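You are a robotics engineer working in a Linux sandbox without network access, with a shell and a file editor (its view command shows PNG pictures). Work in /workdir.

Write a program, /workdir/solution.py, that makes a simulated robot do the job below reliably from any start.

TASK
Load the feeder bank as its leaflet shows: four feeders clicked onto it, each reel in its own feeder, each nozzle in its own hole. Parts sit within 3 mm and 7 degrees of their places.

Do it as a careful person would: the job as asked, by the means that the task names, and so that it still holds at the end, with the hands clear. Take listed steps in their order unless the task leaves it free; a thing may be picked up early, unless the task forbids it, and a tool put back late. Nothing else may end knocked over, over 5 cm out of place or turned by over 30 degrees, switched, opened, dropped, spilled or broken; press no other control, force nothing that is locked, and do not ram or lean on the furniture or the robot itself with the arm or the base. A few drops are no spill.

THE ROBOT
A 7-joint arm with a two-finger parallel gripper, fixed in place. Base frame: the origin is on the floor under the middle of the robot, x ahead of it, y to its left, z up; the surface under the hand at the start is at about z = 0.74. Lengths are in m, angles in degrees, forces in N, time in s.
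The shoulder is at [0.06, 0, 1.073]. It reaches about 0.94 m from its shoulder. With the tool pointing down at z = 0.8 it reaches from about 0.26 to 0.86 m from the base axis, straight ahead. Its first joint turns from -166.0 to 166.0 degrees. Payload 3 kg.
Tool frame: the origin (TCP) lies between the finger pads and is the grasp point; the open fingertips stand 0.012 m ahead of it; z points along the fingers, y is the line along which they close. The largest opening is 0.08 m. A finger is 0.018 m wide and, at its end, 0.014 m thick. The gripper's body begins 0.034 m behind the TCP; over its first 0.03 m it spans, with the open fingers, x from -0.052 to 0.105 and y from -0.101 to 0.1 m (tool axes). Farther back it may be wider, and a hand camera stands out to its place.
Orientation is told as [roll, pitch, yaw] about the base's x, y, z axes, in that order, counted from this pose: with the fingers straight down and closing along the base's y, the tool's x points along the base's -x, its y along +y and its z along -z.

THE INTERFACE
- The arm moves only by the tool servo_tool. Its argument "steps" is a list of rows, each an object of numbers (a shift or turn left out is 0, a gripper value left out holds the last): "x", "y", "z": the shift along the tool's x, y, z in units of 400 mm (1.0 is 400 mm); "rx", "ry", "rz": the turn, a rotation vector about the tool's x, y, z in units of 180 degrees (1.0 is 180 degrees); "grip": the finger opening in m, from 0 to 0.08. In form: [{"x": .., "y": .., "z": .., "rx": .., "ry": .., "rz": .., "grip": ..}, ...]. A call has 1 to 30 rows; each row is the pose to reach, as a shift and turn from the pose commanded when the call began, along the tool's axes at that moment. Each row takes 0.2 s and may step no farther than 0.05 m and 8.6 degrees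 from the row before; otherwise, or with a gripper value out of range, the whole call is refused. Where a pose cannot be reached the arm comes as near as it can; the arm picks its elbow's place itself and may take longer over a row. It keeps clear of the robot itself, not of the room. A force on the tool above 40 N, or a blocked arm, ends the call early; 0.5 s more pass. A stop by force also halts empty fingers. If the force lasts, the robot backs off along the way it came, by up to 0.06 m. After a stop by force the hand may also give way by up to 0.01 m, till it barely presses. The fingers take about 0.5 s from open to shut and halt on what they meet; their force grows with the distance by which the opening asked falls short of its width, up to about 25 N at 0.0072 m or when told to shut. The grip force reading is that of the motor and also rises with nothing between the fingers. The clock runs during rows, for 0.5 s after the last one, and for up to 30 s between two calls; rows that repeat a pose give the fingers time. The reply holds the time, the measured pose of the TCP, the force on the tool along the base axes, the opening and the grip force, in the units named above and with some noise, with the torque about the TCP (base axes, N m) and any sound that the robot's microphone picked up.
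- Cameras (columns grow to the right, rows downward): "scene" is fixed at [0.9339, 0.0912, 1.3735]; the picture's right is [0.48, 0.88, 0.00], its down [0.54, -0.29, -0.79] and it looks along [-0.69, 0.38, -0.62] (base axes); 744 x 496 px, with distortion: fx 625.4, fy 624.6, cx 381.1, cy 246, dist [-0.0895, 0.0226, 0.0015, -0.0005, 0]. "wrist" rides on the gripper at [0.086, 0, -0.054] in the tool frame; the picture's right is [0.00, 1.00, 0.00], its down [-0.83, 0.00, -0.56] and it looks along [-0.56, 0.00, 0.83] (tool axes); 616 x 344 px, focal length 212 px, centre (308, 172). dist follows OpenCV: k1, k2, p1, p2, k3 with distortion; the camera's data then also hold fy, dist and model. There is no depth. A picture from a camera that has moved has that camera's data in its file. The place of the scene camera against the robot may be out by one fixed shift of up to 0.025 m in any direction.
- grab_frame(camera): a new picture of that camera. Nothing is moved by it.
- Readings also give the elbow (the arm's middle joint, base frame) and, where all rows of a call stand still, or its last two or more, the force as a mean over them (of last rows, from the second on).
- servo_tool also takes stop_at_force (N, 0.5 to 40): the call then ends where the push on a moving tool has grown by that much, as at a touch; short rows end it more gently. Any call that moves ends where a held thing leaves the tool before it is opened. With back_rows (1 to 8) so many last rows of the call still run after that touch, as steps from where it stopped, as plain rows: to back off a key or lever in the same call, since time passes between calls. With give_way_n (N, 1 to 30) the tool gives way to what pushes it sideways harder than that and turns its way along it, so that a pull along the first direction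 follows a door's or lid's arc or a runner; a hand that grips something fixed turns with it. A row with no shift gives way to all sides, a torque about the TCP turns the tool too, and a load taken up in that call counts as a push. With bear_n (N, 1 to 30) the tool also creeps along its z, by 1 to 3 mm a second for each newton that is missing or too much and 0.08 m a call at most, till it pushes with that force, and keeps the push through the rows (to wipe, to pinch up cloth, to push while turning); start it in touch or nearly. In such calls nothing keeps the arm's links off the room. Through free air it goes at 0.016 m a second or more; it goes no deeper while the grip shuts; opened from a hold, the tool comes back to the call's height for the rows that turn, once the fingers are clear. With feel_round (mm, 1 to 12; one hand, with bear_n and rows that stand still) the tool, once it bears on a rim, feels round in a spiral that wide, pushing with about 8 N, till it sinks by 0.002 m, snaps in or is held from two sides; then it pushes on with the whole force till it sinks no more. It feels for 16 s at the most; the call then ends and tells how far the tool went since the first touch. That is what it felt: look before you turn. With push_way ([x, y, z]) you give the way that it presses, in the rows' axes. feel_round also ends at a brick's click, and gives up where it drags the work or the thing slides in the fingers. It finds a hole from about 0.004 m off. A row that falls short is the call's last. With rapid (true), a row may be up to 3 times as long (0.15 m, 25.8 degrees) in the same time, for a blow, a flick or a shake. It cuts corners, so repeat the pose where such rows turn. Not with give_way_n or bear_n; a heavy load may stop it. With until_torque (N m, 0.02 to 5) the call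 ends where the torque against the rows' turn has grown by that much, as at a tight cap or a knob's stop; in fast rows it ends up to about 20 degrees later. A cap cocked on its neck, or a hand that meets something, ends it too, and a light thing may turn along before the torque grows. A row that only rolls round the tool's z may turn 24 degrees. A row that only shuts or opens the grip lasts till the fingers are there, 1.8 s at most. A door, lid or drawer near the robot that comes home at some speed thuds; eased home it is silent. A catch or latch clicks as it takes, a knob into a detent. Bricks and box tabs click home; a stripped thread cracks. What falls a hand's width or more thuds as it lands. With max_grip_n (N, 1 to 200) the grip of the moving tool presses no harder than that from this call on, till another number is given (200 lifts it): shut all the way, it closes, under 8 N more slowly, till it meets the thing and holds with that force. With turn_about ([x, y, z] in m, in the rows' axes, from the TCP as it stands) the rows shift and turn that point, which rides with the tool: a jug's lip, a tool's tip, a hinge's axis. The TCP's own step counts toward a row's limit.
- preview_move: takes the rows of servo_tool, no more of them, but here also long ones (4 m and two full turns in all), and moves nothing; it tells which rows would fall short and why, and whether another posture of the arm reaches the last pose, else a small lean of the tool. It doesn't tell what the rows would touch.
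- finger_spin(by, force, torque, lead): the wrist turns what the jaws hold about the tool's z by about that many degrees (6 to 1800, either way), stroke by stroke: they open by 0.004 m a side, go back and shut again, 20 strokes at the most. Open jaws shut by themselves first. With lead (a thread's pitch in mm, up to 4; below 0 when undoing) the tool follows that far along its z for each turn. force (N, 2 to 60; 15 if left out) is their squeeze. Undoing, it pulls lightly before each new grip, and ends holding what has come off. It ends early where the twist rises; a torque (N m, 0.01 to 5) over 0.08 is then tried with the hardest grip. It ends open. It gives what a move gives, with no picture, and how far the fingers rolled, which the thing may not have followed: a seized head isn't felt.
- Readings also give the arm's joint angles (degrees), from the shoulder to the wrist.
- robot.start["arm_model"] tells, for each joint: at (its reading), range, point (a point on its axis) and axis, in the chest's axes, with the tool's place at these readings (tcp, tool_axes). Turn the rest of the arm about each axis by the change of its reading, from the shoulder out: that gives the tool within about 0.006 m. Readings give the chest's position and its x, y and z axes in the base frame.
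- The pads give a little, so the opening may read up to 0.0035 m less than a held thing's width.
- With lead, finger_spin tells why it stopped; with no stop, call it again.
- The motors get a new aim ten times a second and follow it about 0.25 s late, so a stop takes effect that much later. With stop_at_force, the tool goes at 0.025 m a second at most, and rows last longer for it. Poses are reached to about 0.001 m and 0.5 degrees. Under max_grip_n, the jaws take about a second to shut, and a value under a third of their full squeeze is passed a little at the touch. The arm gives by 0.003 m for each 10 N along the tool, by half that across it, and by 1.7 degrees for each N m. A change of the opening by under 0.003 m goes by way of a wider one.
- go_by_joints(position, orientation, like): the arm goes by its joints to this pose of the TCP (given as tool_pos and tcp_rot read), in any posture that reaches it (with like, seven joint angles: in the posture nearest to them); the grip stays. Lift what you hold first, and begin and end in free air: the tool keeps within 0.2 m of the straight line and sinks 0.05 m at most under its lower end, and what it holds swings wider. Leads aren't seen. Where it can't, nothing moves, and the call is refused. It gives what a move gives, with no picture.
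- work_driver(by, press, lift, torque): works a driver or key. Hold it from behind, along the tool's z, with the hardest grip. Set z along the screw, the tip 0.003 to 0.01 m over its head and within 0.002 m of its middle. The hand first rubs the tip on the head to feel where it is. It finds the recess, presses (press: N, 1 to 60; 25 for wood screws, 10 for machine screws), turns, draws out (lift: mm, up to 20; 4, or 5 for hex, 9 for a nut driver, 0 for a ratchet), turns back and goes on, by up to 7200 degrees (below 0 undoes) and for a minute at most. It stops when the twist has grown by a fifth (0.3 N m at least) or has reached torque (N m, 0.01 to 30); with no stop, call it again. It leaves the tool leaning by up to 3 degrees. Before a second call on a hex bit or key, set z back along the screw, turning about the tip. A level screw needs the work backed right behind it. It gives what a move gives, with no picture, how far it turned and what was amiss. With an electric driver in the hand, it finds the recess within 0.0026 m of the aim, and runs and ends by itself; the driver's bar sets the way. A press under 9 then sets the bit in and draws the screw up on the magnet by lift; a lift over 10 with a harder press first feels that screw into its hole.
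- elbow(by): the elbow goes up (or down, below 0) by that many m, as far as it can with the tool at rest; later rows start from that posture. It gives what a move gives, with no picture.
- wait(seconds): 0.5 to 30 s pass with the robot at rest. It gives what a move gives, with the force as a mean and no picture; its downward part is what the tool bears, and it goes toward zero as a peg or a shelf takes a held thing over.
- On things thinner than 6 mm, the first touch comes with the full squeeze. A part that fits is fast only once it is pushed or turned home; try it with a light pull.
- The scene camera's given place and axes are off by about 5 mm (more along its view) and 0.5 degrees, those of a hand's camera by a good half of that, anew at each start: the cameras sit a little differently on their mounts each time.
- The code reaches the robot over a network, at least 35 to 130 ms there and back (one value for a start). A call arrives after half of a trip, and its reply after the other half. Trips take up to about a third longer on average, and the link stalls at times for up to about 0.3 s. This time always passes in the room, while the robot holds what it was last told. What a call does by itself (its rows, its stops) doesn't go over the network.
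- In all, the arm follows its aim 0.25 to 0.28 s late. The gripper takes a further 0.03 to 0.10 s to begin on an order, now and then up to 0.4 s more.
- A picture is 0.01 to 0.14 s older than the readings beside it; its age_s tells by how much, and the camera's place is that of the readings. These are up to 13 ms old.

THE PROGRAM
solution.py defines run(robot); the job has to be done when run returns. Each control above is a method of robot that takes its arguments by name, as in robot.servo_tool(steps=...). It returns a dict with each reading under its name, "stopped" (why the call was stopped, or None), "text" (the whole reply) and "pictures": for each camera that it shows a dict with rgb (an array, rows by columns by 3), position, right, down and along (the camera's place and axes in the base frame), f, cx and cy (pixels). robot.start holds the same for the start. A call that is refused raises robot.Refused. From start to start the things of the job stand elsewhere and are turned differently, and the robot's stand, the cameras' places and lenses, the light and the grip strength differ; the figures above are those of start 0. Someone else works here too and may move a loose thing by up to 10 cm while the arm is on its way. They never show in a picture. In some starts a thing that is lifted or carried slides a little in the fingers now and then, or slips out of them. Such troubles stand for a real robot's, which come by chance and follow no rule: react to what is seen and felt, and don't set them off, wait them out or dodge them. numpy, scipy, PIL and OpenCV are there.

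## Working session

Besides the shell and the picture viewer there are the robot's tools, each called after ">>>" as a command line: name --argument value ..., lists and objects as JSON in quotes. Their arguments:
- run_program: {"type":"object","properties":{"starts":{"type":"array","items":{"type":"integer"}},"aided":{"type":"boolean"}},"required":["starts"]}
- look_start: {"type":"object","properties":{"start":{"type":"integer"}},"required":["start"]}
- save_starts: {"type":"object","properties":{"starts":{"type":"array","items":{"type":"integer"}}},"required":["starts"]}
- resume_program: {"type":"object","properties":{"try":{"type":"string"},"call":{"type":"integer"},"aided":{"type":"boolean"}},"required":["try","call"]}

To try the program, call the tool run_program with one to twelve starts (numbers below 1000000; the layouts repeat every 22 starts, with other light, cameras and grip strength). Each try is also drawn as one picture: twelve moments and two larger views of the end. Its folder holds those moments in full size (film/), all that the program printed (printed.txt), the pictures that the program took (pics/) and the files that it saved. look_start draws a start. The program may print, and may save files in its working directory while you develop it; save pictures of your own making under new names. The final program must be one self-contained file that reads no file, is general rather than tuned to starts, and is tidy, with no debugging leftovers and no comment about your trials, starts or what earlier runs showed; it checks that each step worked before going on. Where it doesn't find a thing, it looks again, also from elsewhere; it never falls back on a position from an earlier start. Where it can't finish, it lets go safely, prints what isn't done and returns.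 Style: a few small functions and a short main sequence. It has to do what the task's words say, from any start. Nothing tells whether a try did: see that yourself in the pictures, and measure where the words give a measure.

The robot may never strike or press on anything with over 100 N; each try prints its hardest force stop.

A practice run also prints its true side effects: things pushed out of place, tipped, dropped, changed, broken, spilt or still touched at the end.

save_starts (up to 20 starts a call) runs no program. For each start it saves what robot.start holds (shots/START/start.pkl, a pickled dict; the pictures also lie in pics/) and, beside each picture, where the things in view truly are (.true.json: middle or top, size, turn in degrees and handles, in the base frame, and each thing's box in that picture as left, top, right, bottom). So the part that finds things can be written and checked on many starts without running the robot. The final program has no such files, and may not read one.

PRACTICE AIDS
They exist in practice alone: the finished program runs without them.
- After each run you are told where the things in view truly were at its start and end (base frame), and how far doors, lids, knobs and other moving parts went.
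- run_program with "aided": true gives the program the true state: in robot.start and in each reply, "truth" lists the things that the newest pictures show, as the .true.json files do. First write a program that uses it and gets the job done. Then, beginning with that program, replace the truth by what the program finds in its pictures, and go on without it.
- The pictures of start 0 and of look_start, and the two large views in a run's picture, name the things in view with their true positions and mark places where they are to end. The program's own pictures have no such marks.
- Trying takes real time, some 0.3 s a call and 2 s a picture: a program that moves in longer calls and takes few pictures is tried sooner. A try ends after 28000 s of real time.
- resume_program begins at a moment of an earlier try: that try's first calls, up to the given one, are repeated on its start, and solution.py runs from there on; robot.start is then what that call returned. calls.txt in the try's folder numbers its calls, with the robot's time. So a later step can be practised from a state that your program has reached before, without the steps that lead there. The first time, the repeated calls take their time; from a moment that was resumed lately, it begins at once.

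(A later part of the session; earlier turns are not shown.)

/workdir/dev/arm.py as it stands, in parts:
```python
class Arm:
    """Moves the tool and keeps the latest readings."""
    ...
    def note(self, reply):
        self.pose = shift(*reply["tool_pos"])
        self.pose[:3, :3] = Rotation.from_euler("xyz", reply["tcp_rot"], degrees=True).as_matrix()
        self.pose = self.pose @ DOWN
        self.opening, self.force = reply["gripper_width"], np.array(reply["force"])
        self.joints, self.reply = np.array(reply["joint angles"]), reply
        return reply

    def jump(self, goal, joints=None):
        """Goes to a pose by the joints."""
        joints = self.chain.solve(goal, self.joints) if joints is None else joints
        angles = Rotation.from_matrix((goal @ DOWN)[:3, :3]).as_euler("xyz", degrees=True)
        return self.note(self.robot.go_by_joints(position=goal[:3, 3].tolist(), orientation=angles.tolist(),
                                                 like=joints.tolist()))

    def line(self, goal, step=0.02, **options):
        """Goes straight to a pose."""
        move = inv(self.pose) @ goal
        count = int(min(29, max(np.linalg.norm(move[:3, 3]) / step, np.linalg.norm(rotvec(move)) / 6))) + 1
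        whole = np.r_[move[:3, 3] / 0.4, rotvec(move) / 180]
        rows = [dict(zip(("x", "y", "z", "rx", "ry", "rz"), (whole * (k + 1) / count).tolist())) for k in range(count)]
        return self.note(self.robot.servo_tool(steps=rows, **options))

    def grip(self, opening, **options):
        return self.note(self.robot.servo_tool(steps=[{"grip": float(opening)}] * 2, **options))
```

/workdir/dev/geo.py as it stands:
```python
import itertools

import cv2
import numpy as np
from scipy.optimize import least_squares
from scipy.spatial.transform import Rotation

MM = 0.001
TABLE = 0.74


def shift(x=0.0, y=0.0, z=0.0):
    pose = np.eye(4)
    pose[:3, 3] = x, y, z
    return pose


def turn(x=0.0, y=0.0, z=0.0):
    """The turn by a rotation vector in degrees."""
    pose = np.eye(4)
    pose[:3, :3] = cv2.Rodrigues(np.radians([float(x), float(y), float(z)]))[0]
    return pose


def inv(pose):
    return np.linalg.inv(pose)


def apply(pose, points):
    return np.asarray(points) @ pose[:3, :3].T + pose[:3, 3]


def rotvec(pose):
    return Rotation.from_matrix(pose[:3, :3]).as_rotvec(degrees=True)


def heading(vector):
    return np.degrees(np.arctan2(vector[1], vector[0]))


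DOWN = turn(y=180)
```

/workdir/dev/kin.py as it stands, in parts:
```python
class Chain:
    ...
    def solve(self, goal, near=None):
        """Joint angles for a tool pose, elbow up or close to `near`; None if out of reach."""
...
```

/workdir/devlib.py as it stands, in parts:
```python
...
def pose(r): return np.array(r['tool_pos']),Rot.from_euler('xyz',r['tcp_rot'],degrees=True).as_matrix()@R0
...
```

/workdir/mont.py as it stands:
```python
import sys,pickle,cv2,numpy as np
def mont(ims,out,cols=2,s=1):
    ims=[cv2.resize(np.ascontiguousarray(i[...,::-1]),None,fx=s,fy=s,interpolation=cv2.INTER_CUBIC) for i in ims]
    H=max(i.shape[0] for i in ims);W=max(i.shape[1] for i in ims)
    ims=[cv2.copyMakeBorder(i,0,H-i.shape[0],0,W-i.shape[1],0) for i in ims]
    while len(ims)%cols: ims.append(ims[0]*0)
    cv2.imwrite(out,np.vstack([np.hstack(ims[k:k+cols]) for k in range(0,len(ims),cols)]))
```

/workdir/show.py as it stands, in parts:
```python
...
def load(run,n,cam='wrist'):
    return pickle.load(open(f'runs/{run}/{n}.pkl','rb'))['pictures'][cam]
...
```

```bash
cd /workdir; cat > pv.py <<'E'
import sys,pickle
from mont import mont
d=pickle.load(open(f'runs/{sys.argv[1]}/pics.pkl','rb'))
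print(list(d))
mont([d[n][0]['rgb'] for n in sys.argv[3:]],sys.argv[2],cols=2)
E
python pv.py 009_start0 v/a.png above3 shut3 held3 over3 in3 away3; cat runs/009_start0/calls.txt | head -30 | cut -c1-200
```

```text
['above3', 'down3', 'shut3', 'held3', 'over3', 'in3', 'away3', 'above2', 'down2', 'shut2', 'held2', 'over2', 'in2', 'away2']
1 3.0 s go_by_joints
2 4.5 s servo_tool
3 5.7 s go_by_joints
4 5.8 s grab_frame
5 7.7 s servo_tool
6 7.8 s grab_frame
7 9.4 s servo_tool
8 9.4 s grab_frame
9 10.8 s servo_tool
10 12.0 s servo_tool
11 13.6 s wait
12 13.7 s grab_frame
13 15.6 s go_by_joints
14 16.6 s go_by_joints
15 16.7 s grab_frame
16 18.4 s servo_tool
17 19.7 s servo_tool
18 21.5 s servo_tool
19 23.4 s servo_tool
20 25.4 s servo_tool
21 25.4 s grab_frame
22 26.8 s servo_tool
23 27.8 s servo_tool
24 29.2 s servo_tool
25 29.3 s grab_frame
26 31.2 s go_by_joints
27 32.2 s servo_tool
28 33.5 s go_by_joints
29 33.6 s grab_frame
30 35.2 s servo_tool
```

View /workdir/v/a.png

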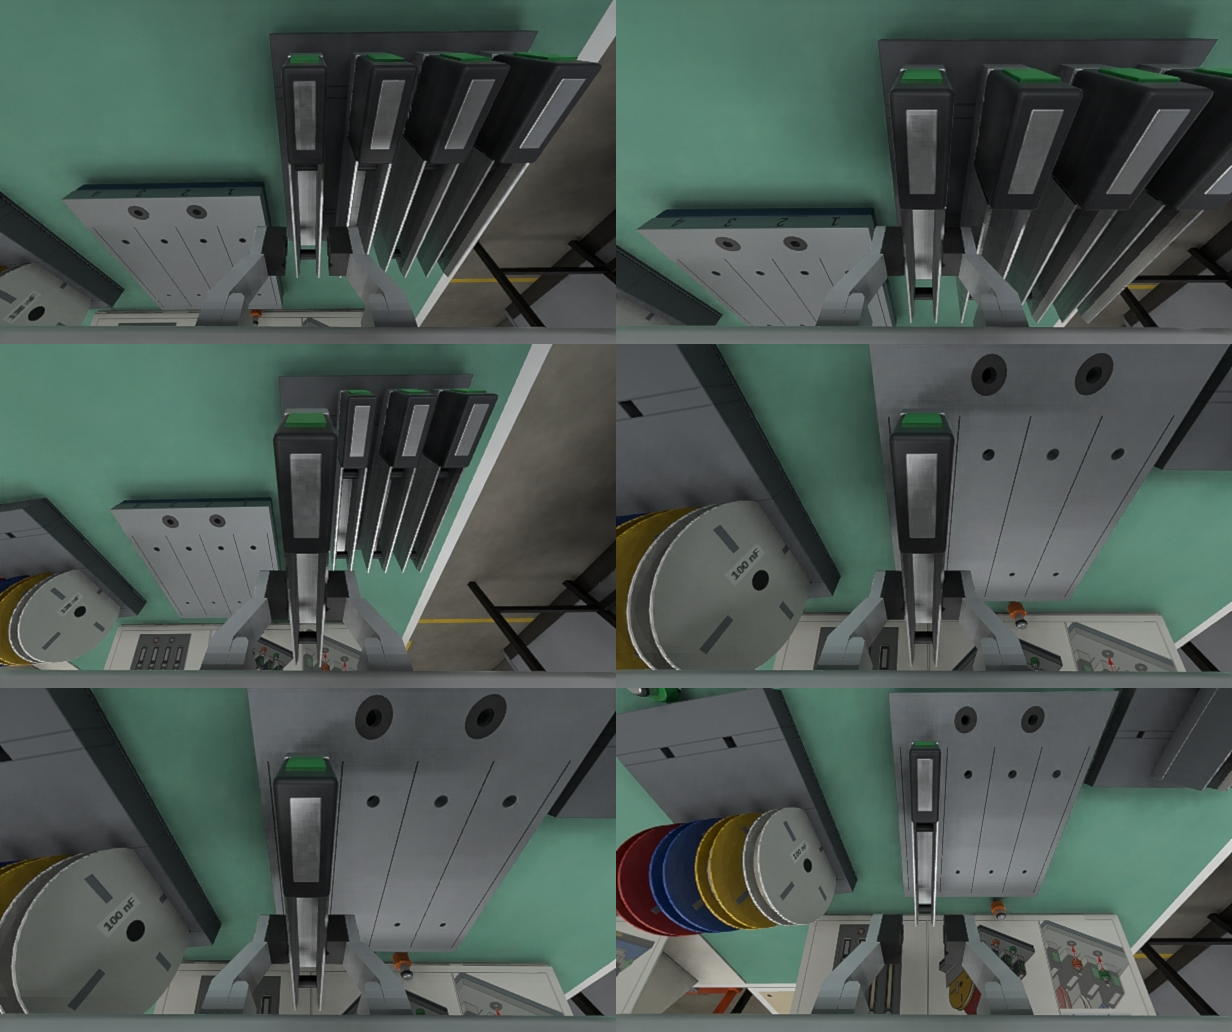

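```bash
cd /workdir; cat > dev/exp2.py <<'E'

import pickle
def run(robot):
    if 'arm_model' not in robot.start:
        robot.start['arm_model']=pickle.load(open('/workdir/shots/0/start.pkl','rb'))['arm_model']; print('no model')
    arm=Arm(robot); log=open('log.txt','w'); pics={}
    def L(tag,goal=None):
        r=arm.reply; e='' if goal is None else f" err {np.round((inv(goal)@arm.pose)[:3,3]*1000,1)} {np.round(rotvec(inv(goal)@arm.pose),1)}"
        print(tag,f"t{r['t']} p{r['tool_pos']} F{r['force']} M{r['wrist_torque']} w{r['gripper_width']}{e} stop={r['stopped']}",[l for l in r['text'].split('\n')[12:]],file=log,flush=True)
    def snap(n):
        g=robot.grab_frame(camera='wrist'); pics[n]=(g['pictures']['wrist'],arm.pose,arm.opening,g['truth']); return g['truth']
    bank=shift(.365,.507,.762)
    S=bank@shift(x=.054,y=.008,z=.045-.004)@turn(z=90)@DOWN
    L('start',S)
    for k in range(2):
        arm.note(robot.servo_tool(steps=[{}]*2)); L('still',S)
    arm.note(robot.servo_tool(steps=[{'z':.004/.4}])); L('z',S)
    arm.note(robot.servo_tool(steps=[{}]*10,bear_n=20,feel_round=4)); L('feel',S)
    print([t for t in snap('a') if t['name']=='tape feeder' and t['centre'][0]>.4],file=log)
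    arm.note(robot.servo_tool(steps=[{}]*10,bear_n=25)); L('bear',S)
    print([t for t in snap('b') if t['name']=='tape feeder' and t['centre'][0]>.4],file=log)
    arm.line(shift(z=.012)@arm.pose,.002,stop_at_force=6); L('pull',S)
    print([t for t in snap('c') if t['name']=='tape feeder' and t['centre'][0]>.4],file=log)
    pickle.dump(pics,open('pics.pkl','wb'))
E
cat dev/geo.py dev/boxes.py dev/kin.py dev/arm.py dev/exp2.py > solution.py
```

```text
(no output)
```

>>> resume_program --try "009_start0" --call 14 --aided true

```text
start 0: the program ran to its end; ended at 30 s after 9 calls; force stops 0; side effects: wj feeder3 is still touched; picture: runs/010_start0/film.png
truly, at the start (base frame, m): feeder bank middle [0.365, 0.507, 0.751], turned 0.0 degrees; mini reel middle [0.594, 0.543, 0.793], turned 8.0 degrees; mini reel middle [0.527, 0.534, 0.793], turned 8.0 degrees; mini reel middle [0.628, 0.547, 0.793], turned 8.0 degrees; mini reel middle [0.561, 0.538, 0.793], turned 8.0 degrees; placer nozzle middle [0.603, 0.408, 0.756], turned 84.0 degrees; placer nozzle middle [0.326, 0.628, 0.756], turned 79.0 degrees; tape feeder middle [0.148, 0.395, 0.772], turned -1.0 degrees; tape feeder middle [0.182, 0.394, 0.772], turned -1.0 degrees; tape feeder middle [0.216, 0.394, 0.772], turned -1.0 degrees; tape feeder middle [0.25, 0.393, 0.772], turned -1.0 degrees; feeder stand middle [0.199, 0.394, 0.746], turned -1.0 degrees; feeder bank leaflet middle [0.365, 0.749, 0.873], turned 0.0 degrees
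truly, at the end (base frame, m): feeder bank middle [0.365, 0.507, 0.751], turned 0.0 degrees; mini reel middle [0.594, 0.543, 0.793], turned 8.0 degrees; mini reel middle [0.527, 0.534, 0.793], turned 8.0 degrees; mini reel middle [0.628, 0.547, 0.793], turned 8.0 degrees; mini reel middle [0.561, 0.538, 0.793], turned 8.0 degrees; placer nozzle middle [0.603, 0.408, 0.756], turned 84.0 degrees; placer nozzle middle [0.326, 0.628, 0.756], turned 79.0 degrees; tape feeder middle [0.148, 0.395, 0.772], turned -1.0 degrees; tape feeder middle [0.182, 0.394, 0.772], turned -1.0 degrees; tape feeder middle [0.216, 0.394, 0.772], turned -1.0 degrees; tape feeder middle [0.419, 0.52, 0.781], turned 0.0 degrees; reel stand middle [0.582, 0.509, 0.751], turned 8.0 degrees; feeder bank leaflet middle [0.365, 0.749, 0.873], turned 0.0 degrees; feeder stand middle [0.199, 0.394, 0.746], turned -1.0 degrees
```

```bash
cd /workdir; d=$(ls -d runs/* | tail -1); cat $d/log.txt
```

```text
start t16.5 p[0.4194, 0.5147, 0.818] F[-0.8, -0.2, -2.2] M[0.03, -0.03, 0.01] w0.0179 err [  0.3  -0.4 -15. ] [ 0.  -0.1  0.1] stop=None []
still t17.5 p[0.419, 0.5147, 0.8179] F[-0.1, -0.1, -1.2] M[0.05, -0.01, -0.02] w0.0179 err [  0.3   0.  -14.9] [-0.1 -0.1  0.1] stop=None ['chest axes: [[1.0, 0.0, 0.0], [0.0, 1.0, 0.0], [0.0, 0.0, 1.0]]']
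still t18.5 p[0.419, 0.5147, 0.8179] F[0.5, 0.4, -1.1] M[0.04, 0.01, -0.01] w0.0179 err [  0.3   0.  -14.9] [-0.1 -0.1  0.1] stop=None ['chest axes: [[1.0, 0.0, 0.0], [0.0, 1.0, 0.0], [0.0, 0.0, 1.0]]']
z t19.3 p[0.418, 0.5153, 0.8138] F[0.1, -0.1, -1.6] M[0.05, -0.01, 0.03] w0.0179 err [ -0.3   1.  -10.8] [ 0.  -0.1  0.1] stop=None []
feel t25.4 p[0.4193, 0.5197, 0.8044] F[0.1, 0.8, -0.1] M[-0.02, 0.0, -0.01] w0.0179 err [-4.7 -0.3 -1.4] [ 0.1 -0.1 -0.3] stop=stopped in row 10: it sank and bears again, or is held from two sides; the commanded pose is now the measured one ['chest position: [-0.0, 0.0002, 1.0731]', 'chest axes: [[1.0, 0.0, 0.0], [0.0, 1.0, 0.0], [0.0, 0.0, 1.0]]', 'heard: snap', 'stopped in row 10: it sank and bears again, or is held from two sides; the commanded pose is now the measured one']
[{'name': 'tape feeder', 'centre': [0.419, 0.52, 0.781], 'size': [0.018, 0.152, 0.054], 'yaw': 0.0, 'tilt': 0, 'foot_top_z': [0.754, 0.808]}]
bear t28.1 p[0.4193, 0.5197, 0.8044] F[-6.3, -9.1, 22.2] M[-0.13, 0.05, -0.01] w0.0179 err [-4.7 -0.3 -1.4] [ 0.3 -0.2 -0.2] stop=None ['chest axes: [[1.0, 0.0, 0.0005], [0.0, 1.0, 0.0006], [-0.0005, -0.0006, 1.0]]']
[{'name': 'tape feeder', 'centre': [0.419, 0.52, 0.781], 'size': [0.018, 0.152, 0.054], 'yaw': 0.0, 'tilt': 0, 'foot_top_z': [0.754, 0.808]}]
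pull t30.3 p[0.4193, 0.5197, 0.8044] F[-2.0, 1.2, -2.9] M[0.07, -0.09, -0.02] w0.0179 err [-4.7 -0.3 -1.4] [ 0.3 -0.2 -0.2] stop=None []
[{'name': 'tape feeder', 'centre': [0.419, 0.52, 0.781], 'size': [0.018, 0.152, 0.054], 'yaw': 0.0, 'tilt': 0, 'foot_top_z': [0.754, 0.808]}]
```

```bash
cd /workdir; cat > dev/exp3.py <<'E'

import pickle
def run(robot):
    arm=Arm(robot); log=open('log.txt','w')
    def L(tag,goal):
        print(tag,np.round((arm.pose-goal)[:3,3]*1000,1),np.round(rotvec(arm.pose@inv(goal)),1),arm.reply['tool_pos'],file=log,flush=True)
    for (x,y,yaw) in ((.25,.393,89),(.5,.2,120),(.7,.0,45)):
        G=shift(x,y,.95)@turn(z=yaw)@DOWN
        arm.jump(shift(z=.05)@G,arm.chain.solve(G)); arm.jump(G); L('jump',G); z=0
        for n,d in ((2,0),(2,.004),(2,0),(1,.004),(2,0),(5,.005),(2,0),(5,.010),(2,0),(10,.010),(2,0)):
            arm.note(robot.servo_tool(steps=[{'z':d*(k+1)/n/.4} for k in range(n)])); z+=d; L(f'{n:2d} {d:.3f}',shift(z=-z)@G)
        for d in (.002,.002,.002,.002):
            z+=d; arm.jump(shift(z=-z)@G); L('jump    ',shift(z=-z)@G)
        print(file=log)
E
cat dev/geo.py dev/boxes.py dev/kin.py dev/arm.py dev/exp3.py > solution.py
```

```text
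(no output)
```

>>> run_program --starts '[0]' --aided true

```text
start 0: the program ran to its end; ended at 61 s after 51 calls; force stops 0; side effects: none; picture: runs/011_start0/film.png
truly, at the start (base frame, m): feeder bank middle [0.365, 0.507, 0.751], turned 0.0 degrees; mini reel middle [0.594, 0.543, 0.793], turned 8.0 degrees; mini reel middle [0.527, 0.534, 0.793], turned 8.0 degrees; mini reel middle [0.628, 0.547, 0.793], turned 8.0 degrees; mini reel middle [0.561, 0.538, 0.793], turned 8.0 degrees; placer nozzle middle [0.603, 0.408, 0.756], turned 84.0 degrees; placer nozzle middle [0.326, 0.628, 0.756], turned 79.0 degrees; tape feeder middle [0.148, 0.395, 0.772], turned -1.0 degrees; tape feeder middle [0.182, 0.394, 0.772], turned -1.0 degrees; tape feeder middle [0.216, 0.394, 0.772], turned -1.0 degrees; tape feeder middle [0.25, 0.393, 0.772], turned -1.0 degrees; feeder stand middle [0.199, 0.394, 0.746], turned -1.0 degrees; feeder bank leaflet middle [0.365, 0.749, 0.873], turned 0.0 degrees
truly, at the end (base frame, m): feeder bank middle [0.365, 0.507, 0.751], turned 0.0 degrees; mini reel middle [0.594, 0.543, 0.793], turned 8.0 degrees; mini reel middle [0.527, 0.534, 0.793], turned 8.0 degrees; mini reel middle [0.628, 0.547, 0.793], turned 8.0 degrees; mini reel middle [0.561, 0.538, 0.793], turned 8.0 degrees; placer nozzle middle [0.603, 0.408, 0.756], turned 84.0 degrees; placer nozzle middle [0.326, 0.628, 0.756], turned 79.0 degrees; tape feeder middle [0.148, 0.395, 0.772], turned -1.0 degrees; tape feeder middle [0.182, 0.394, 0.772], turned -1.0 degrees; tape feeder middle [0.216, 0.394, 0.772], turned -1.0 degrees; tape feeder middle [0.25, 0.393, 0.772], turned -1.0 degrees
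```

```bash
cd /workdir; d=$(ls -d runs/* | tail -1); cat $d/log.txt
```

```text
jump [-0.1  0.2  0.3] [-0.1  0.1  0.1] [0.2499, 0.3932, 0.9503]
 2 0.000 [-0.2  0.   0. ] [-0.1  0.1  0.1] [0.2498, 0.393, 0.95]
 2 0.004 [ 0.9 -0.2 -0.6] [-0.1  0.1  0.1] [0.2509, 0.3928, 0.9454]
 2 0.000 [ 0.8 -0.3 -0.4] [-0.1  0.1  0.1] [0.2508, 0.3927, 0.9456]
 1 0.004 [ 0.7 -0.4 -0.7] [-0.1  0.1  0.1] [0.2507, 0.3926, 0.9413]
 2 0.000 [ 0.7 -0.3 -0.5] [-0.1  0.1  0.1] [0.2507, 0.3927, 0.9415]
 5 0.005 [-0.2  0.4 -0.2] [-0.1  0.1  0.1] [0.2498, 0.3934, 0.9368]
 2 0.000 [-0.2  0.4 -0.1] [-0.1  0.1  0.1] [0.2498, 0.3934, 0.9369]
 5 0.010 [-0.3 -0.4  0.2] [-0.1  0.1  0.1] [0.2497, 0.3926, 0.9272]
 2 0.000 [-0.3 -0.3  0.4] [-0.1  0.1  0.1] [0.2497, 0.3927, 0.9274]
10 0.010 [ 0.3 -0.5 -0.5] [-0.1  0.1  0.1] [0.2503, 0.3925, 0.9165]
 2 0.000 [ 0.3 -0.5 -0.3] [-0.1  0.1  0.1] [0.2503, 0.3925, 0.9167]
jump     [-0.3  0.1  0.2] [-0.1  0.1  0.1] [0.2497, 0.3931, 0.9152]
jump     [-0.2  0.2  0.3] [-0.1  0.1  0.1] [0.2498, 0.3932, 0.9133]
jump     [-0.4  0.   0.1] [-0.1  0.1  0.1] [0.2496, 0.393, 0.9111]
jump     [-0.4  0.1  0. ] [-0.1  0.1  0.1] [0.2496, 0.3931, 0.909]

jump [0.4 0.3 0.8] [0.1 0.  0. ] [0.5004, 0.2003, 0.9508]
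 2 0.000 [0.1 0.3 0.7] [0.1 0.  0. ] [0.5001, 0.2003, 0.9507]
 2 0.004 [ 0.1  0.3 -0.4] [0.  0.1 0. ] [0.5001, 0.2003, 0.9456]
 2 0.000 [ 0.1  0.3 -0.2] [0.1 0.  0. ] [0.5001, 0.2003, 0.9458]
 1 0.004 [0.3 0.1 0.4] [0.  0.1 0. ] [0.5003, 0.2001, 0.9424]
 2 0.000 [0.4 0.2 0.6] [0.1 0.  0. ] [0.5004, 0.2002, 0.9426]
 5 0.005 [-0.3 -0.6  0.1] [0.1 0.  0. ] [0.4997, 0.1994, 0.9371]
 2 0.000 [-0.2 -0.6  0.3] [0.1 0.  0. ] [0.4998, 0.1994, 0.9373]
 5 0.010 [-0.1 -0.3  0. ] [0.1 0.  0. ] [0.4999, 0.1997, 0.927]
 2 0.000 [-0.2 -0.2  0.1] [0.1 0.  0. ] [0.4998, 0.1998, 0.9271]
10 0.010 [-0.8  0.2 -0.4] [0.  0.1 0. ] [0.4992, 0.2002, 0.9166]
 2 0.000 [-0.8  0.1 -0.6] [0.1 0.  0. ] [0.4992, 0.2001, 0.9164]
jump     [ 0.  -0.4  0.2] [0.1 0.  0. ] [0.5, 0.1996, 0.9152]
jump     [ 0.1 -0.2  0.4] [0.1 0.  0. ] [0.5001, 0.1998, 0.9134]
jump     [ 0.1 -0.2  0.1] [0.1 0.  0. ] [0.5001, 0.1998, 0.9111]
jump     [ 0.  -0.4  0.3] [0.1 0.  0. ] [0.5, 0.1996, 0.9093]

jump [ 0.  -0.2  0.1] [0.  0.  0.1] [0.7, -0.0002, 0.9501]
 2 0.000 [ 0.  -0.1  0.2] [0.  0.  0.1] [0.7, -0.0001, 0.9502]
 2 0.004 [0.2 0.2 0.4] [0.  0.  0.1] [0.7002, 0.0002, 0.9464]
 2 0.000 [0.3 0.7 0.5] [0.  0.  0.1] [0.7003, 0.0007, 0.9465]
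 1 0.004 [-0.1 -0.5  0.5] [ 0.1 -0.1  0.1] [0.6999, -0.0005, 0.9425]
 2 0.000 [-0.1 -0.4  0.7] [0.  0.  0.1] [0.6999, -0.0004, 0.9427]
 5 0.005 [ 0.2 -0.3 -0.1] [0.  0.  0.1] [0.7002, -0.0003, 0.9369]
 2 0.000 [ 0.2 -0.2  0.1] [0.  0.  0.1] [0.7002, -0.0002, 0.9371]
 5 0.010 [-1.1 -0.8  0.8] [0.  0.  0.1] [0.6989, -0.0008, 0.9278]
 2 0.000 [-1.1 -0.7  1. ] [0.  0.  0.1] [0.6989, -0.0007, 0.928]
10 0.010 [0.1 1.2 0.2] [0.  0.  0.1] [0.7001, 0.0012, 0.9172]
 2 0.000 [0.1 1.1 0.2] [0.  0.  0.1] [0.7001, 0.0011, 0.9172]
jump     [-0.5  0.1  0.3] [0.  0.  0.1] [0.6995, 0.0001, 0.9153]
jump     [-0.4  0.3  0. ] [0.  0.  0.1] [0.6996, 0.0003, 0.913]
jump     [-0.6  0.1  0.1] [0.  0.  0.1] [0.6994, 0.0001, 0.9111]
jump     [-0.5 -0.1  0.1] [0.  0.  0.1] [0.6995, -0.0001, 0.9091]
```

```bash
cd /workdir; cat > dev/exp4.py <<'E'

import pickle
def run(robot):
    arm=Arm(robot); log=open('log.txt','w'); pics={}; n=[0]
    def L(tag,goal=None):
        r=arm.reply; e='' if goal is None else f" err {np.round((inv(goal)@arm.pose)[:3,3]*1000,1)} {np.round(rotvec(inv(goal)@arm.pose),1)}"
        print(tag,f"t{r['t']} z{r['tool_pos'][2]} F{r['force']} w{r['gripper_width']}{e} stop={(r['stopped'] or '')[:50]}",[l for l in r['text'].split('\n') if 'heard' in l or 'so far' in l],file=log,flush=True)
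    def snap(n):
        g=robot.grab_frame(camera='wrist'); pics[n]=(g['pictures']['wrist'],arm.pose,arm.opening,g['truth']); return g['truth']
    def near(tr,T,name):
        t=min([t for t in tr if t['name']==name],key=lambda t:np.linalg.norm(t['centre']-T[:3,3])); print('   truth',t['centre'],t['yaw'],t['tilt'],t['foot_top_z'],file=log)
    def exact(T):
        arm.jump(T); e=(T-arm.pose)[:3,3]; arm.jump(shift(*e)@T); return shift(*e)
    tr=robot.start['truth']
    P=lambda t: shift(*t['centre'])@turn(z=t['yaw'])
    bank=shift(.365,.507,.762)
    fs=[shift(.199,.394,.799)@turn(z=-1)@shift(x=-.051+.034*k,y=.001) for k in range(4)]
    for k in (3,2,1,0):
        G=fs[k]@shift(y=-.006,z=-.004)@turn(z=90)@DOWN
        arm.jump(shift(z=.08)@G,arm.chain.solve(G)); arm.grip(.02)
        b=exact(shift(z=.019)@G); L('above',G)
        arm.jump(b@shift(z=.013)@G); L('enter',G)
        arm.jump(b@G); L('down',G)
        arm.grip(0); L('shut',G)
        arm.line(shift(z=.012)@G,.004); arm.line(shift(z=.08)@G,.02); L('lift',shift(z=.08)@G)
        S=bank@shift(x=-.054+.036*k,y=.0135-.006,z=.046-.004)@turn(z=90)@DOWN
        arm.jump(shift(z=.07)@S); arm.jump(shift(z=.012)@S); L('over',S); snap(f'over{k}')
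        arm.note(robot.servo_tool(steps=[{}]*10,bear_n=20,feel_round=4)); L('feel',S)
        arm.line(shift(z=.004)@arm.pose,.002,stop_at_force=6); L('pull',S)
        arm.grip(.021); L('open',S); arm.line(shift(z=.08)@S); L('away'); near(snap(f'away{k}'),S,'tape feeder')
    rs=sorted([t for t in tr if t['name']=='mini reel'],key=lambda t:t['centre'][0])
    for t,k in zip([rs[i] for i in (0,2,1,3)],(1,0,3,2)):
        G=P(t)@shift(z=.04)@turn(z=90)@DOWN
        arm.jump(shift(z=.10)@G,arm.chain.solve(G)); arm.grip(.02); arm.jump(shift(z=.03)@G); snap(f'rabove{k}')
        arm.line(G,.005,stop_at_force=6); L('rdown',G); arm.grip(0); L('shut',G)
        arm.line(shift(z=.13)@G,.02); L('lift')
        S=bank@shift(x=-.054+.036*k,y=.0135+.023,z=.05+.04)@turn(z=90)@DOWN
        arm.jump(shift(z=.11)@S); arm.jump(shift(z=.052)@S); L('over',S); snap(f'rover{k}')
        arm.line(shift(z=-.004)@S,.002,stop_at_force=3); L('set',S)
        if not arm.reply['stopped']: arm.line(shift(z=-.02)@S,.002,stop_at_force=3); L('set',S)
        near(snap(f'rin{k}'),S,'mini reel')
        arm.grip(.02); L('open',S); arm.line(shift(z=.08)@S); near(snap(f'raway{k}'),S,'mini reel')
    for t,x in zip([t for t in tr if t['name']=='placer nozzle'],(-.024,.024)):
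        G=shift(*t['centre'][:2],.772)@turn(z=90)@DOWN
        arm.jump(shift(z=.2)@G,arm.chain.solve(G)); arm.grip(.03); arm.jump(shift(z=.04)@G); snap(f'nabove{x}')
        arm.line(G,.005,stop_at_force=6); L('ndown',G); arm.grip(0); L('shut',G); snap(f'nshut{x}')
        arm.line(shift(z=.15)@G,.02); L('lift'); snap(f'nheld{x}')
        S=bank@shift(x=x,y=-.079,z=.032)@turn(z=90)@DOWN
        arm.jump(shift(z=.13)@S); arm.line(shift(z=.02)@S); arm.jump(shift(z=.003)@S); L('over',S); snap(f'nover{x}')
        arm.note(robot.servo_tool(steps=[{}]*10,bear_n=10,feel_round=3)); L('feel',S)
        near(snap(f'nin{x}'),S,'placer nozzle')
        arm.line(shift(z=.003)@arm.pose,.001,stop_at_force=3); L('pull',S)
        arm.note(robot.servo_tool(steps=[{}]*5,bear_n=10)); L('bear',S)
        arm.grip(.02); L('open',S); arm.line(shift(z=.04)@S); near(snap(f'naway{x}'),S,'placer nozzle'); arm.line(shift(z=.15)@S)
    pickle.dump(pics,open('pics.pkl','wb'))
E
cat dev/geo.py dev/boxes.py dev/kin.py dev/arm.py dev/exp4.py > solution.py
```

```text
(no output)
```

>>> run_program --starts '[0]' --aided true

```text
start 0: the program ran to its end; ended at 219 s after 170 calls; force stops 3, the hardest at 40 N; side effects: none; picture: runs/012_start0/film.png
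truly, at the start (base frame, m): feeder bank middle [0.365, 0.507, 0.751], turned 0.0 degrees; mini reel middle [0.594, 0.543, 0.793], turned 8.0 degrees; mini reel middle [0.527, 0.534, 0.793], turned 8.0 degrees; mini reel middle [0.628, 0.547, 0.793], turned 8.0 degrees; mini reel middle [0.561, 0.538, 0.793], turned 8.0 degrees; placer nozzle middle [0.603, 0.408, 0.756], turned 84.0 degrees; placer nozzle middle [0.326, 0.628, 0.756], turned 79.0 degrees; tape feeder middle [0.148, 0.395, 0.772], turned -1.0 degrees; tape feeder middle [0.182, 0.394, 0.772], turned -1.0 degrees; tape feeder middle [0.216, 0.394, 0.772], turned -1.0 degrees; tape feeder middle [0.25, 0.393, 0.772], turned -1.0 degrees; feeder stand middle [0.199, 0.394, 0.746], turned -1.0 degrees; feeder bank leaflet middle [0.365, 0.749, 0.873], turned 0.0 degrees
truly, at the end (base frame, m): feeder bank middle [0.365, 0.507, 0.751], turned 0.0 degrees; mini reel middle [0.311, 0.54, 0.824], turned 0.0 degrees; mini reel middle [0.348, 0.54, 0.824], turned 0.0 degrees; mini reel middle [0.382, 0.54, 0.824], turned 0.0 degrees; mini reel middle [0.418, 0.539, 0.825], turned 0.0 degrees; placer nozzle middle [0.604, 0.384, 0.748], turned 4.0 degrees; tape feeder middle [0.311, 0.52, 0.781], turned 0.0 degrees; tape feeder middle [0.347, 0.52, 0.781], turned 0.0 degrees; tape feeder middle [0.383, 0.52, 0.781], turned 0.0 degrees; tape feeder middle [0.419, 0.52, 0.782], turned 0.0 degrees; feeder stand middle [0.199, 0.394, 0.746], turned -1.0 degrees; reel stand middle [0.582, 0.509, 0.751], turned 8.0 degrees; feeder bank leaflet middle [0.365, 0.749, 0.873], turned 0.0 degrees
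```

```bash
cd /workdir; d=$(ls -d runs/* | tail -1); cat $d/log.txt | sed 's/  */ /g'
```

```text
above t6.4 z0.8141 F[-0.2, -0.9, 0.4] w0.0197 err [ 0.3 -0.7 -19.1] [-0.1 -0. 0.2] stop= []
enter t7.2 z0.8084 F[-0.2, 0.3, -0.3] w0.0197 err [ 0.2 -0.8 -13.4] [-0.1 -0. 0.2] stop= []
down t8.1 z0.7953 F[0.8, -0.7, -0.2] w0.0197 err [ 0.4 -0.8 -0.3] [-0.1 -0. 0.2] stop= []
shut t9.7 z0.7956 F[0.2, 1.3, 0.4] w0.0179 err [ 0.2 0.2 -0.6] [-0.1 -0. 0.2] stop= []
lift t12.2 z0.8744 F[-0.5, 0.2, -1.4] w0.0179 err [ 0.3 -1.7 0.6] [0.4 0.1 0.2] stop= []
over t15.3 z0.8164 F[-0.3, 0.2, -1.9] w0.0179 err [ -0.3 -0.6 -12.4] [ 0.2 -0.2 0.2] stop= []
feel t18.3 z0.8045 F[0.2, 0.6, 0.3] w0.0179 err [-0.4 -0.4 -0.5] [-0.2 -0.2 -0. ] stop=stopped in row 10: it sank and bears again, or is ['heard: snap']
pull t19.4 z0.8093 F[-0.2, -2.1, -0.9] w0.0179 err [-0.4 -0.5 -5.3] [-0.1 -0.2 0.1] stop= ['heard: pop']
open t20.4 z0.8084 F[0.6, 0.3, -0.4] w0.0207 err [-0.6 -0.4 -4.4] [-0.1 -0.2 0.1] stop= []
away t21.8 z0.8829 F[-0.1, 0.0, -1.1] w0.0207 stop= []
 truth [0.419, 0.52, 0.782] 0.0 1 [0.754, 0.81]
above t26.9 z0.8141 F[-0.6, -0.1, 0.0] w0.0207 err [ 0.1 -0.2 -19.1] [-0. 0. -0.] stop= []
enter t27.7 z0.8079 F[0.3, -0.6, -0.5] w0.0207 err [ 0.1 -0.3 -12.9] [-0. 0. -0.] stop= []
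down t28.6 z0.7947 F[-0.5, -0.6, 0.2] w0.0207 err [-0.3 -0.6 0.3] [-0. 0. -0.] stop= []
shut t29.8 z0.7947 F[0.0, 0.5, 1.3] w0.0179 err [ 0.1 -0.3 0.3] [-0. 0. -0.1] stop= []
lift t32.5 z0.874 F[0.7, 0.6, -2.7] w0.0179 err [-0.3 -1.5 1. ] [-0. 0. -0.] stop= []
over t35.5 z0.8162 F[0.3, 0.1, -2.6] w0.0179 err [ -0.5 -0.4 -12.2] [-0.2 -0. 0.2] stop= []
feel t38.0 z0.8035 F[-0.9, -0.5, 0.2] w0.0179 err [-0.6 -0.1 0.5] [-0.1 0.1 0.2] stop=stopped in row 10: it sank and bears again, or is ['heard: snap']
pull t39.3 z0.8049 F[-0.9, 0.0, -1.4] w0.0179 err [-0.8 -0.6 -0.9] [-0.1 -0. 0.2] stop=stopped in row 3: the force on the tool changed by ['heard: pop']
open t40.3 z0.8036 F[-0.9, 0.2, -0.3] w0.0209 err [-0.6 -0.3 0.4] [-0.1 -0. 0.2] stop= []
away t41.9 z0.8837 F[-0.7, 0.5, -0.2] w0.0209 stop= []
 truth [0.383, 0.52, 0.782] 0.0 1 [0.754, 0.81]
above t47.0 z0.8138 F[0.8, 0.0, 0.0] w0.0209 err [ -0.6 0.1 -18.8] [-0.1 0.1 -0.3] stop= []
enter t47.8 z0.8083 F[0.0, -0.2, 0.1] w0.0209 err [ -0.8 -0.3 -13.3] [-0.1 0.1 -0.3] stop= []
down t48.7 z0.7952 F[-0.3, -0.1, 0.1] w0.0209 err [-0.9 -0.6 -0.2] [-0.1 0.1 -0.3] stop= []
shut t49.9 z0.7951 F[0.8, 0.8, 0.0] w0.0178 err [-0. -0.2 -0.1] [-0.1 0.1 0.2] stop= []
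lift t52.5 z0.8756 F[-0.3, -0.6, -1.8] w0.0178 err [ 0.8 0.8 -0.6] [-0.1 -0. 0.2] stop= []
over t55.3 z0.816 F[-0.1, -0.2, -1.7] w0.0178 err [ -0.3 0.1 -12. ] [ 0. -0.1 0.2] stop= []
feel t58.1 z0.8043 F[0.1, 1.3, -0.7] w0.0178 err [-0.8 -0.1 -0.3] [0. 0. 0.1] stop=stopped in row 10: it sank and bears again, or is ['heard: snap']
pull t59.4 z0.8044 F[1.0, 0.2, -2.9] w0.0178 err [-0.8 -0.1 -0.4] [0. 0. 0.1] stop=stopped in row 3: the force on the tool changed by []
open t60.6 z0.8044 F[-0.5, -0.7, 0.0] w0.0208 err [-0.8 -0.1 -0.4] [0. 0. 0.1] stop= []
away t62.0 z0.8838 F[0.3, 0.5, -0.9] w0.0208 stop= []
 truth [0.347, 0.52, 0.781] 0.0 0 [0.754, 0.808]
above t67.0 z0.8133 F[-0.3, 0.1, -0.2] w0.0208 err [ -0.2 -0.1 -18.3] [ 0.1 -0.1 -0.1] stop= []
enter t67.8 z0.8076 F[0.0, 0.1, 0.8] w0.0208 err [ -0.2 -0.3 -12.6] [ 0.1 -0. -0.1] stop= []
down t68.7 z0.795 F[-0.5, 0.3, 1.3] w0.0208 err [-0.1 -0.3 0. ] [ 0.1 -0. -0.1] stop= []
shut t69.9 z0.7952 F[-0.6, -0.3, 1.7] w0.0179 err [-0.1 -0.1 -0.2] [ 0.1 -0. -0.1] stop= []
lift t72.5 z0.8753 F[0.1, -0.1, -2.4] w0.0179 err [ 0.8 -0.3 -0.3] [-0.1 0.2 -0.1] stop= []
over t75.3 z0.8162 F[-0.5, -0.5, -2.0] w0.0179 err [ -0.3 -0.5 -12.2] [-0.2 -0.1 -0.1] stop= []
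feel t77.7 z0.8042 F[-0.1, 0.2, 0.0] w0.0179 err [-0.8 0. -0.2] [-0.4 0. -0.1] stop=stopped in row 9: it sank and bears again, or is h ['heard: snap']
pull t78.9 z0.8043 F[0.3, 0.5, -3.2] w0.0179 err [-0.8 0. -0.3] [-0.4 0. -0.1] stop=stopped in row 2: the force on the tool changed by []
open t79.9 z0.8044 F[0.0, 0.4, -0.5] w0.0211 err [-0.9 -0.1 -0.4] [-0.4 0. -0.1] stop= ['heard: pop']
away t81.3 z0.8841 F[-0.4, -0.6, -0.7] w0.0211 stop= []
 truth [0.311, 0.52, 0.781] 0.0 0 [0.754, 0.808]
rdown t87.6 z0.8322 F[0.3, -0.3, -0.4] w0.0211 err [-0.6 0.1 0.8] [0.1 0.1 0.1] stop= []
shut t88.8 z0.8322 F[0.2, 0.1, 0.0] w0.0109 err [-1.3 0.4 0.8] [0.2 0.2 0.1] stop= []
lift t91.0 z0.9634 F[0.4, -0.6, 0.7] w0.0109 stop= []
over t93.5 z0.9037 F[0.4, 0.4, -0.4] w0.0109 err [ 0.1 0.2 -51.7] [-0.1 0.1 -0.1] stop= []
set t98.7 z0.8632 F[0.1, -0.3, -0.1] w0.0109 err [ -0.3 -0.3 -11.2] [-0.1 0.1 -0.1] stop=stopped in row 23: the force on the tool changed b ['heard: snap']
 truth [0.347, 0.542, 0.824] 0.0 1 [0.773, 0.875]
open t100.0 z0.8632 F[-0.4, 0.1, 0.0] w0.02 err [ -0.3 -0.3 -11.2] [-0.1 0.1 -0.1] stop= []
 truth [0.347, 0.54, 0.824] 0.0 4 [0.771, 0.877]
rdown t107.8 z0.8312 F[-0.2, 0.0, 0.9] w0.02 err [-0.5 0.3 1.8] [-0. 0. -0.2] stop= []
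shut t109.0 z0.8312 F[0.8, 0.5, 0.8] w0.0109 err [-0.3 0.6 1.8] [-0. 0. -0.2] stop= []
lift t111.0 z0.9632 F[0.0, -0.8, -1.0] w0.0109 stop= []
over t114.3 z0.9043 F[0.4, 0.1, 0.5] w0.0109 err [ 0. -0.1 -52.3] [ 0.1 -0.1 -0.2] stop= []
set t119.7 z0.8623 F[0.3, -1.0, 0.7] w0.0109 err [ 0.6 0.5 -10.3] [0.1 0. 0.3] stop=stopped in row 24: the force on the tool changed b []
 truth [0.311, 0.542, 0.824] 0.0 1 [0.773, 0.875]
open t120.9 z0.8623 F[-0.1, 0.3, 0.0] w0.0197 err [ 0.6 0.5 -10.3] [0.1 0. 0.3] stop= []
 truth [0.311, 0.54, 0.824] 0.0 4 [0.771, 0.877]
rdown t128.3 z0.8327 F[0.8, 0.3, -0.2] w0.0197 err [ 0.6 -0. 0.3] [ 0.1 0.1 -0. ] stop= []
shut t129.5 z0.8326 F[-0.2, 0.5, 0.2] w0.0111 err [0.7 0.1 0.4] [ 0. 0.1 -0. ] stop= []
lift t131.5 z0.9649 F[-0.1, -0.3, -0.4] w0.0111 stop= []
over t134.0 z0.9043 F[0.9, 0.0, 0.1] w0.0111 err [ 0.3 -0.5 -52.3] [-0.2 -0.1 -0.2] stop= []
set t139.2 z0.8645 F[-0.2, 0.0, 0.8] w0.0111 err [ 0.2 0.4 -12.5] [0. 0. 0.1] stop=stopped in row 23: the force on the tool changed b []
 truth [0.419, 0.544, 0.825] 0.0 1 [0.774, 0.876]
open t140.4 z0.8645 F[0.2, 0.7, -0.8] w0.0196 err [ 0.2 0.4 -12.5] [0. 0. 0.1] stop= []
 truth [0.418, 0.539, 0.825] 0.0 6 [0.77, 0.88]
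rdown t148.4 z0.8306 F[0.1, -0.2, -0.6] w0.0196 err [0.6 0.2 2.4] [-0.4 -0.1 -0.1] stop= []
shut t149.6 z0.8312 F[0.9, 0.1, -0.2] w0.0109 err [ 0.5 -0.2 1.8] [-0.3 -0.1 -0.1] stop= []
lift t151.6 z0.9617 F[-0.3, 0.2, -0.7] w0.0109 stop= []
over t155.0 z0.9044 F[-0.3, 0.0, -0.2] w0.0109 err [ -0.4 -0.4 -52.4] [0.1 0. 0. ] stop= []
set t160.4 z0.8626 F[1.0, 0.1, -0.2] w0.011 err [ 0.1 0.8 -10.6] [ 0.1 0.1 -0.1] stop=stopped in row 24: the force on the tool changed b ['heard: snap']
 truth [0.382, 0.544, 0.824] 0.0 1 [0.774, 0.875]
open t161.7 z0.8625 F[0.1, -0.2, -0.4] w0.0205 err [ 0.2 0.7 -10.5] [ 0.1 0.1 -0.1] stop= []
 truth [0.382, 0.54, 0.824] 0.0 5 [0.77, 0.878]
ndown t170.1 z0.7754 F[-0.4, -0.2, 0.7] w0.0303 err [ 0.3 -0.4 -3.4] [-0.2 0.1 -0.1] stop=stopped in row 9: the force on the tool changed by []
shut t171.3 z0.7754 F[0.1, 0.3, 0.2] w0.008 err [ 0.3 -0.3 -3.4] [-0.2 0.1 -0.1] stop= []
lift t173.3 z0.8754 F[0.0, -1.2, 1.8] w0.0 stop=stopped in row 7: the held thing left the tool; th []
over t178.0 z0.7969 F[-0.5, 0.2, 0.4] w0.0 err [ 0.2 0.2 -2.9] [-0.1 0.1 0.1] stop= []
feel t183.6 z0.7745 F[-0.3, -1.0, 0.1] w0.0 err [-1.6 1. 19.5] [0. 0. 0.1] stop=stopped in row 10: the force on the tool passed it ['stops so far: 1, the hardest at 40 N']
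 truth [0.326, 0.628, 0.756] 79.0 0 [0.74, 0.772]
pull t185.1 z0.7772 F[0.1, 0.0, -0.4] w0.0 err [-1.2 1. 16.8] [-0. 0.1 0.1] stop= ['stops so far: 1, the hardest at 40 N']
bear t186.7 z0.7742 F[-2.6, -3.5, 9.8] w0.0004 err [-1.1 0.9 19.8] [0. 0. 0.1] stop= ['stops so far: 1, the hardest at 40 N']
open t188.4 z0.7743 F[0.2, 0.5, -1.0] w0.0198 err [-1. 1. 19.7] [-0. 0.1 0.1] stop= ['stops so far: 1, the hardest at 40 N']
 truth [0.326, 0.628, 0.756] 79.0 0 [0.74, 0.772]
ndown t197.3 z0.8229 F[-0.6, 0.0, 2.1] w0.03 err [ -0.9 1.2 -50.9] [-0.6 0.9 0.1] stop=stopped in row 3: the force on the tool changed by ['stops so far: 2, the hardest at 40 N']
shut t198.6 z0.8231 F[-0.2, -0.3, 1.3] w0.0 err [ -0.9 1.2 -51.1] [-0.4 0.5 0.1] stop= ['stops so far: 2, the hardest at 40 N']
lift t200.3 z0.923 F[0.7, 0.7, -0.2] w0.0 stop= ['stops so far: 2, the hardest at 40 N']
over t204.9 z0.7976 F[0.1, -0.1, -0.1] w0.0 err [ 0.6 -0.6 -3.6] [-0.1 0.1 -0.1] stop= ['stops so far: 2, the hardest at 40 N']
feel t211.0 z0.7744 F[-0.1, 0.8, 1.4] w0.0 err [-0.7 1.4 19.6] [ 0.1 0.1 -0.2] stop=stopped in row 10: the force on the tool passed it ['stops so far: 3, the hardest at 40 N']
 truth [0.326, 0.628, 0.756] 79.0 0 [0.74, 0.772]
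pull t212.5 z0.778 F[0.6, 0.3, -1.1] w0.0001 err [-0.7 1.2 16. ] [ 0.1 0.1 -0.2] stop= ['stops so far: 3, the hardest at 40 N']
bear t214.1 z0.7744 F[-0.6, -3.1, 9.9] w0.0002 err [-0.5 1. 19.6] [-0. 0. -0.1] stop= ['stops so far: 3, the hardest at 40 N']
open t216.1 z0.7744 F[0.3, -0.1, 0.5] w0.0201 err [-0.1 1. 19.6] [ 0.1 0.1 -0.2] stop= ['stops so far: 3, the hardest at 40 N']
 truth [0.326, 0.628, 0.756] 79.0 0 [0.74, 0.772]
```

```bash
cd /workdir; python pv.py 012_start0 v/a.png over0 rover2 raway2 nabove-0.024 nshut-0.024 nover-0.024 >/dev/null; python - <<'E'
import pickle,glob
from mont import mont
ims=[]
for r in sorted(glob.glob('runs/008_*')):
    d=pickle.load(open(r+'/data.pkl','rb'))
    v=[v for v in d['views'] if v[0].startswith('lie')]
    print(r,[x[0] for x in v])
    if v: ims.append(v[0][1]['rgb'])
mont(ims,'v/b.png',cols=3,s=.8)
E
```

```text
runs/008_start22 []
runs/008_start23 ['lie8_0', 'lie8_180', 'lie10_0', 'lie10_180']
runs/008_start24 ['lie8_0', 'lie8_180']
runs/008_start27 ['lie7_0', 'lie7_180']
runs/008_start29 ['lie8_0', 'lie8_180']
runs/008_start30 ['lie9_0', 'lie9_180']
runs/008_start31 ['lie7_0', 'lie7_180']
runs/008_start33 ['lie8_0', 'lie8_180']
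runs/008_start38 ['lie10_0', 'lie10_180']
runs/008_start40 ['lie7_0', 'lie7_180']
runs/008_start42 ['lie10_0', 'lie10_180']
runs/008_start43 ['lie7_0', 'lie7_180']
```

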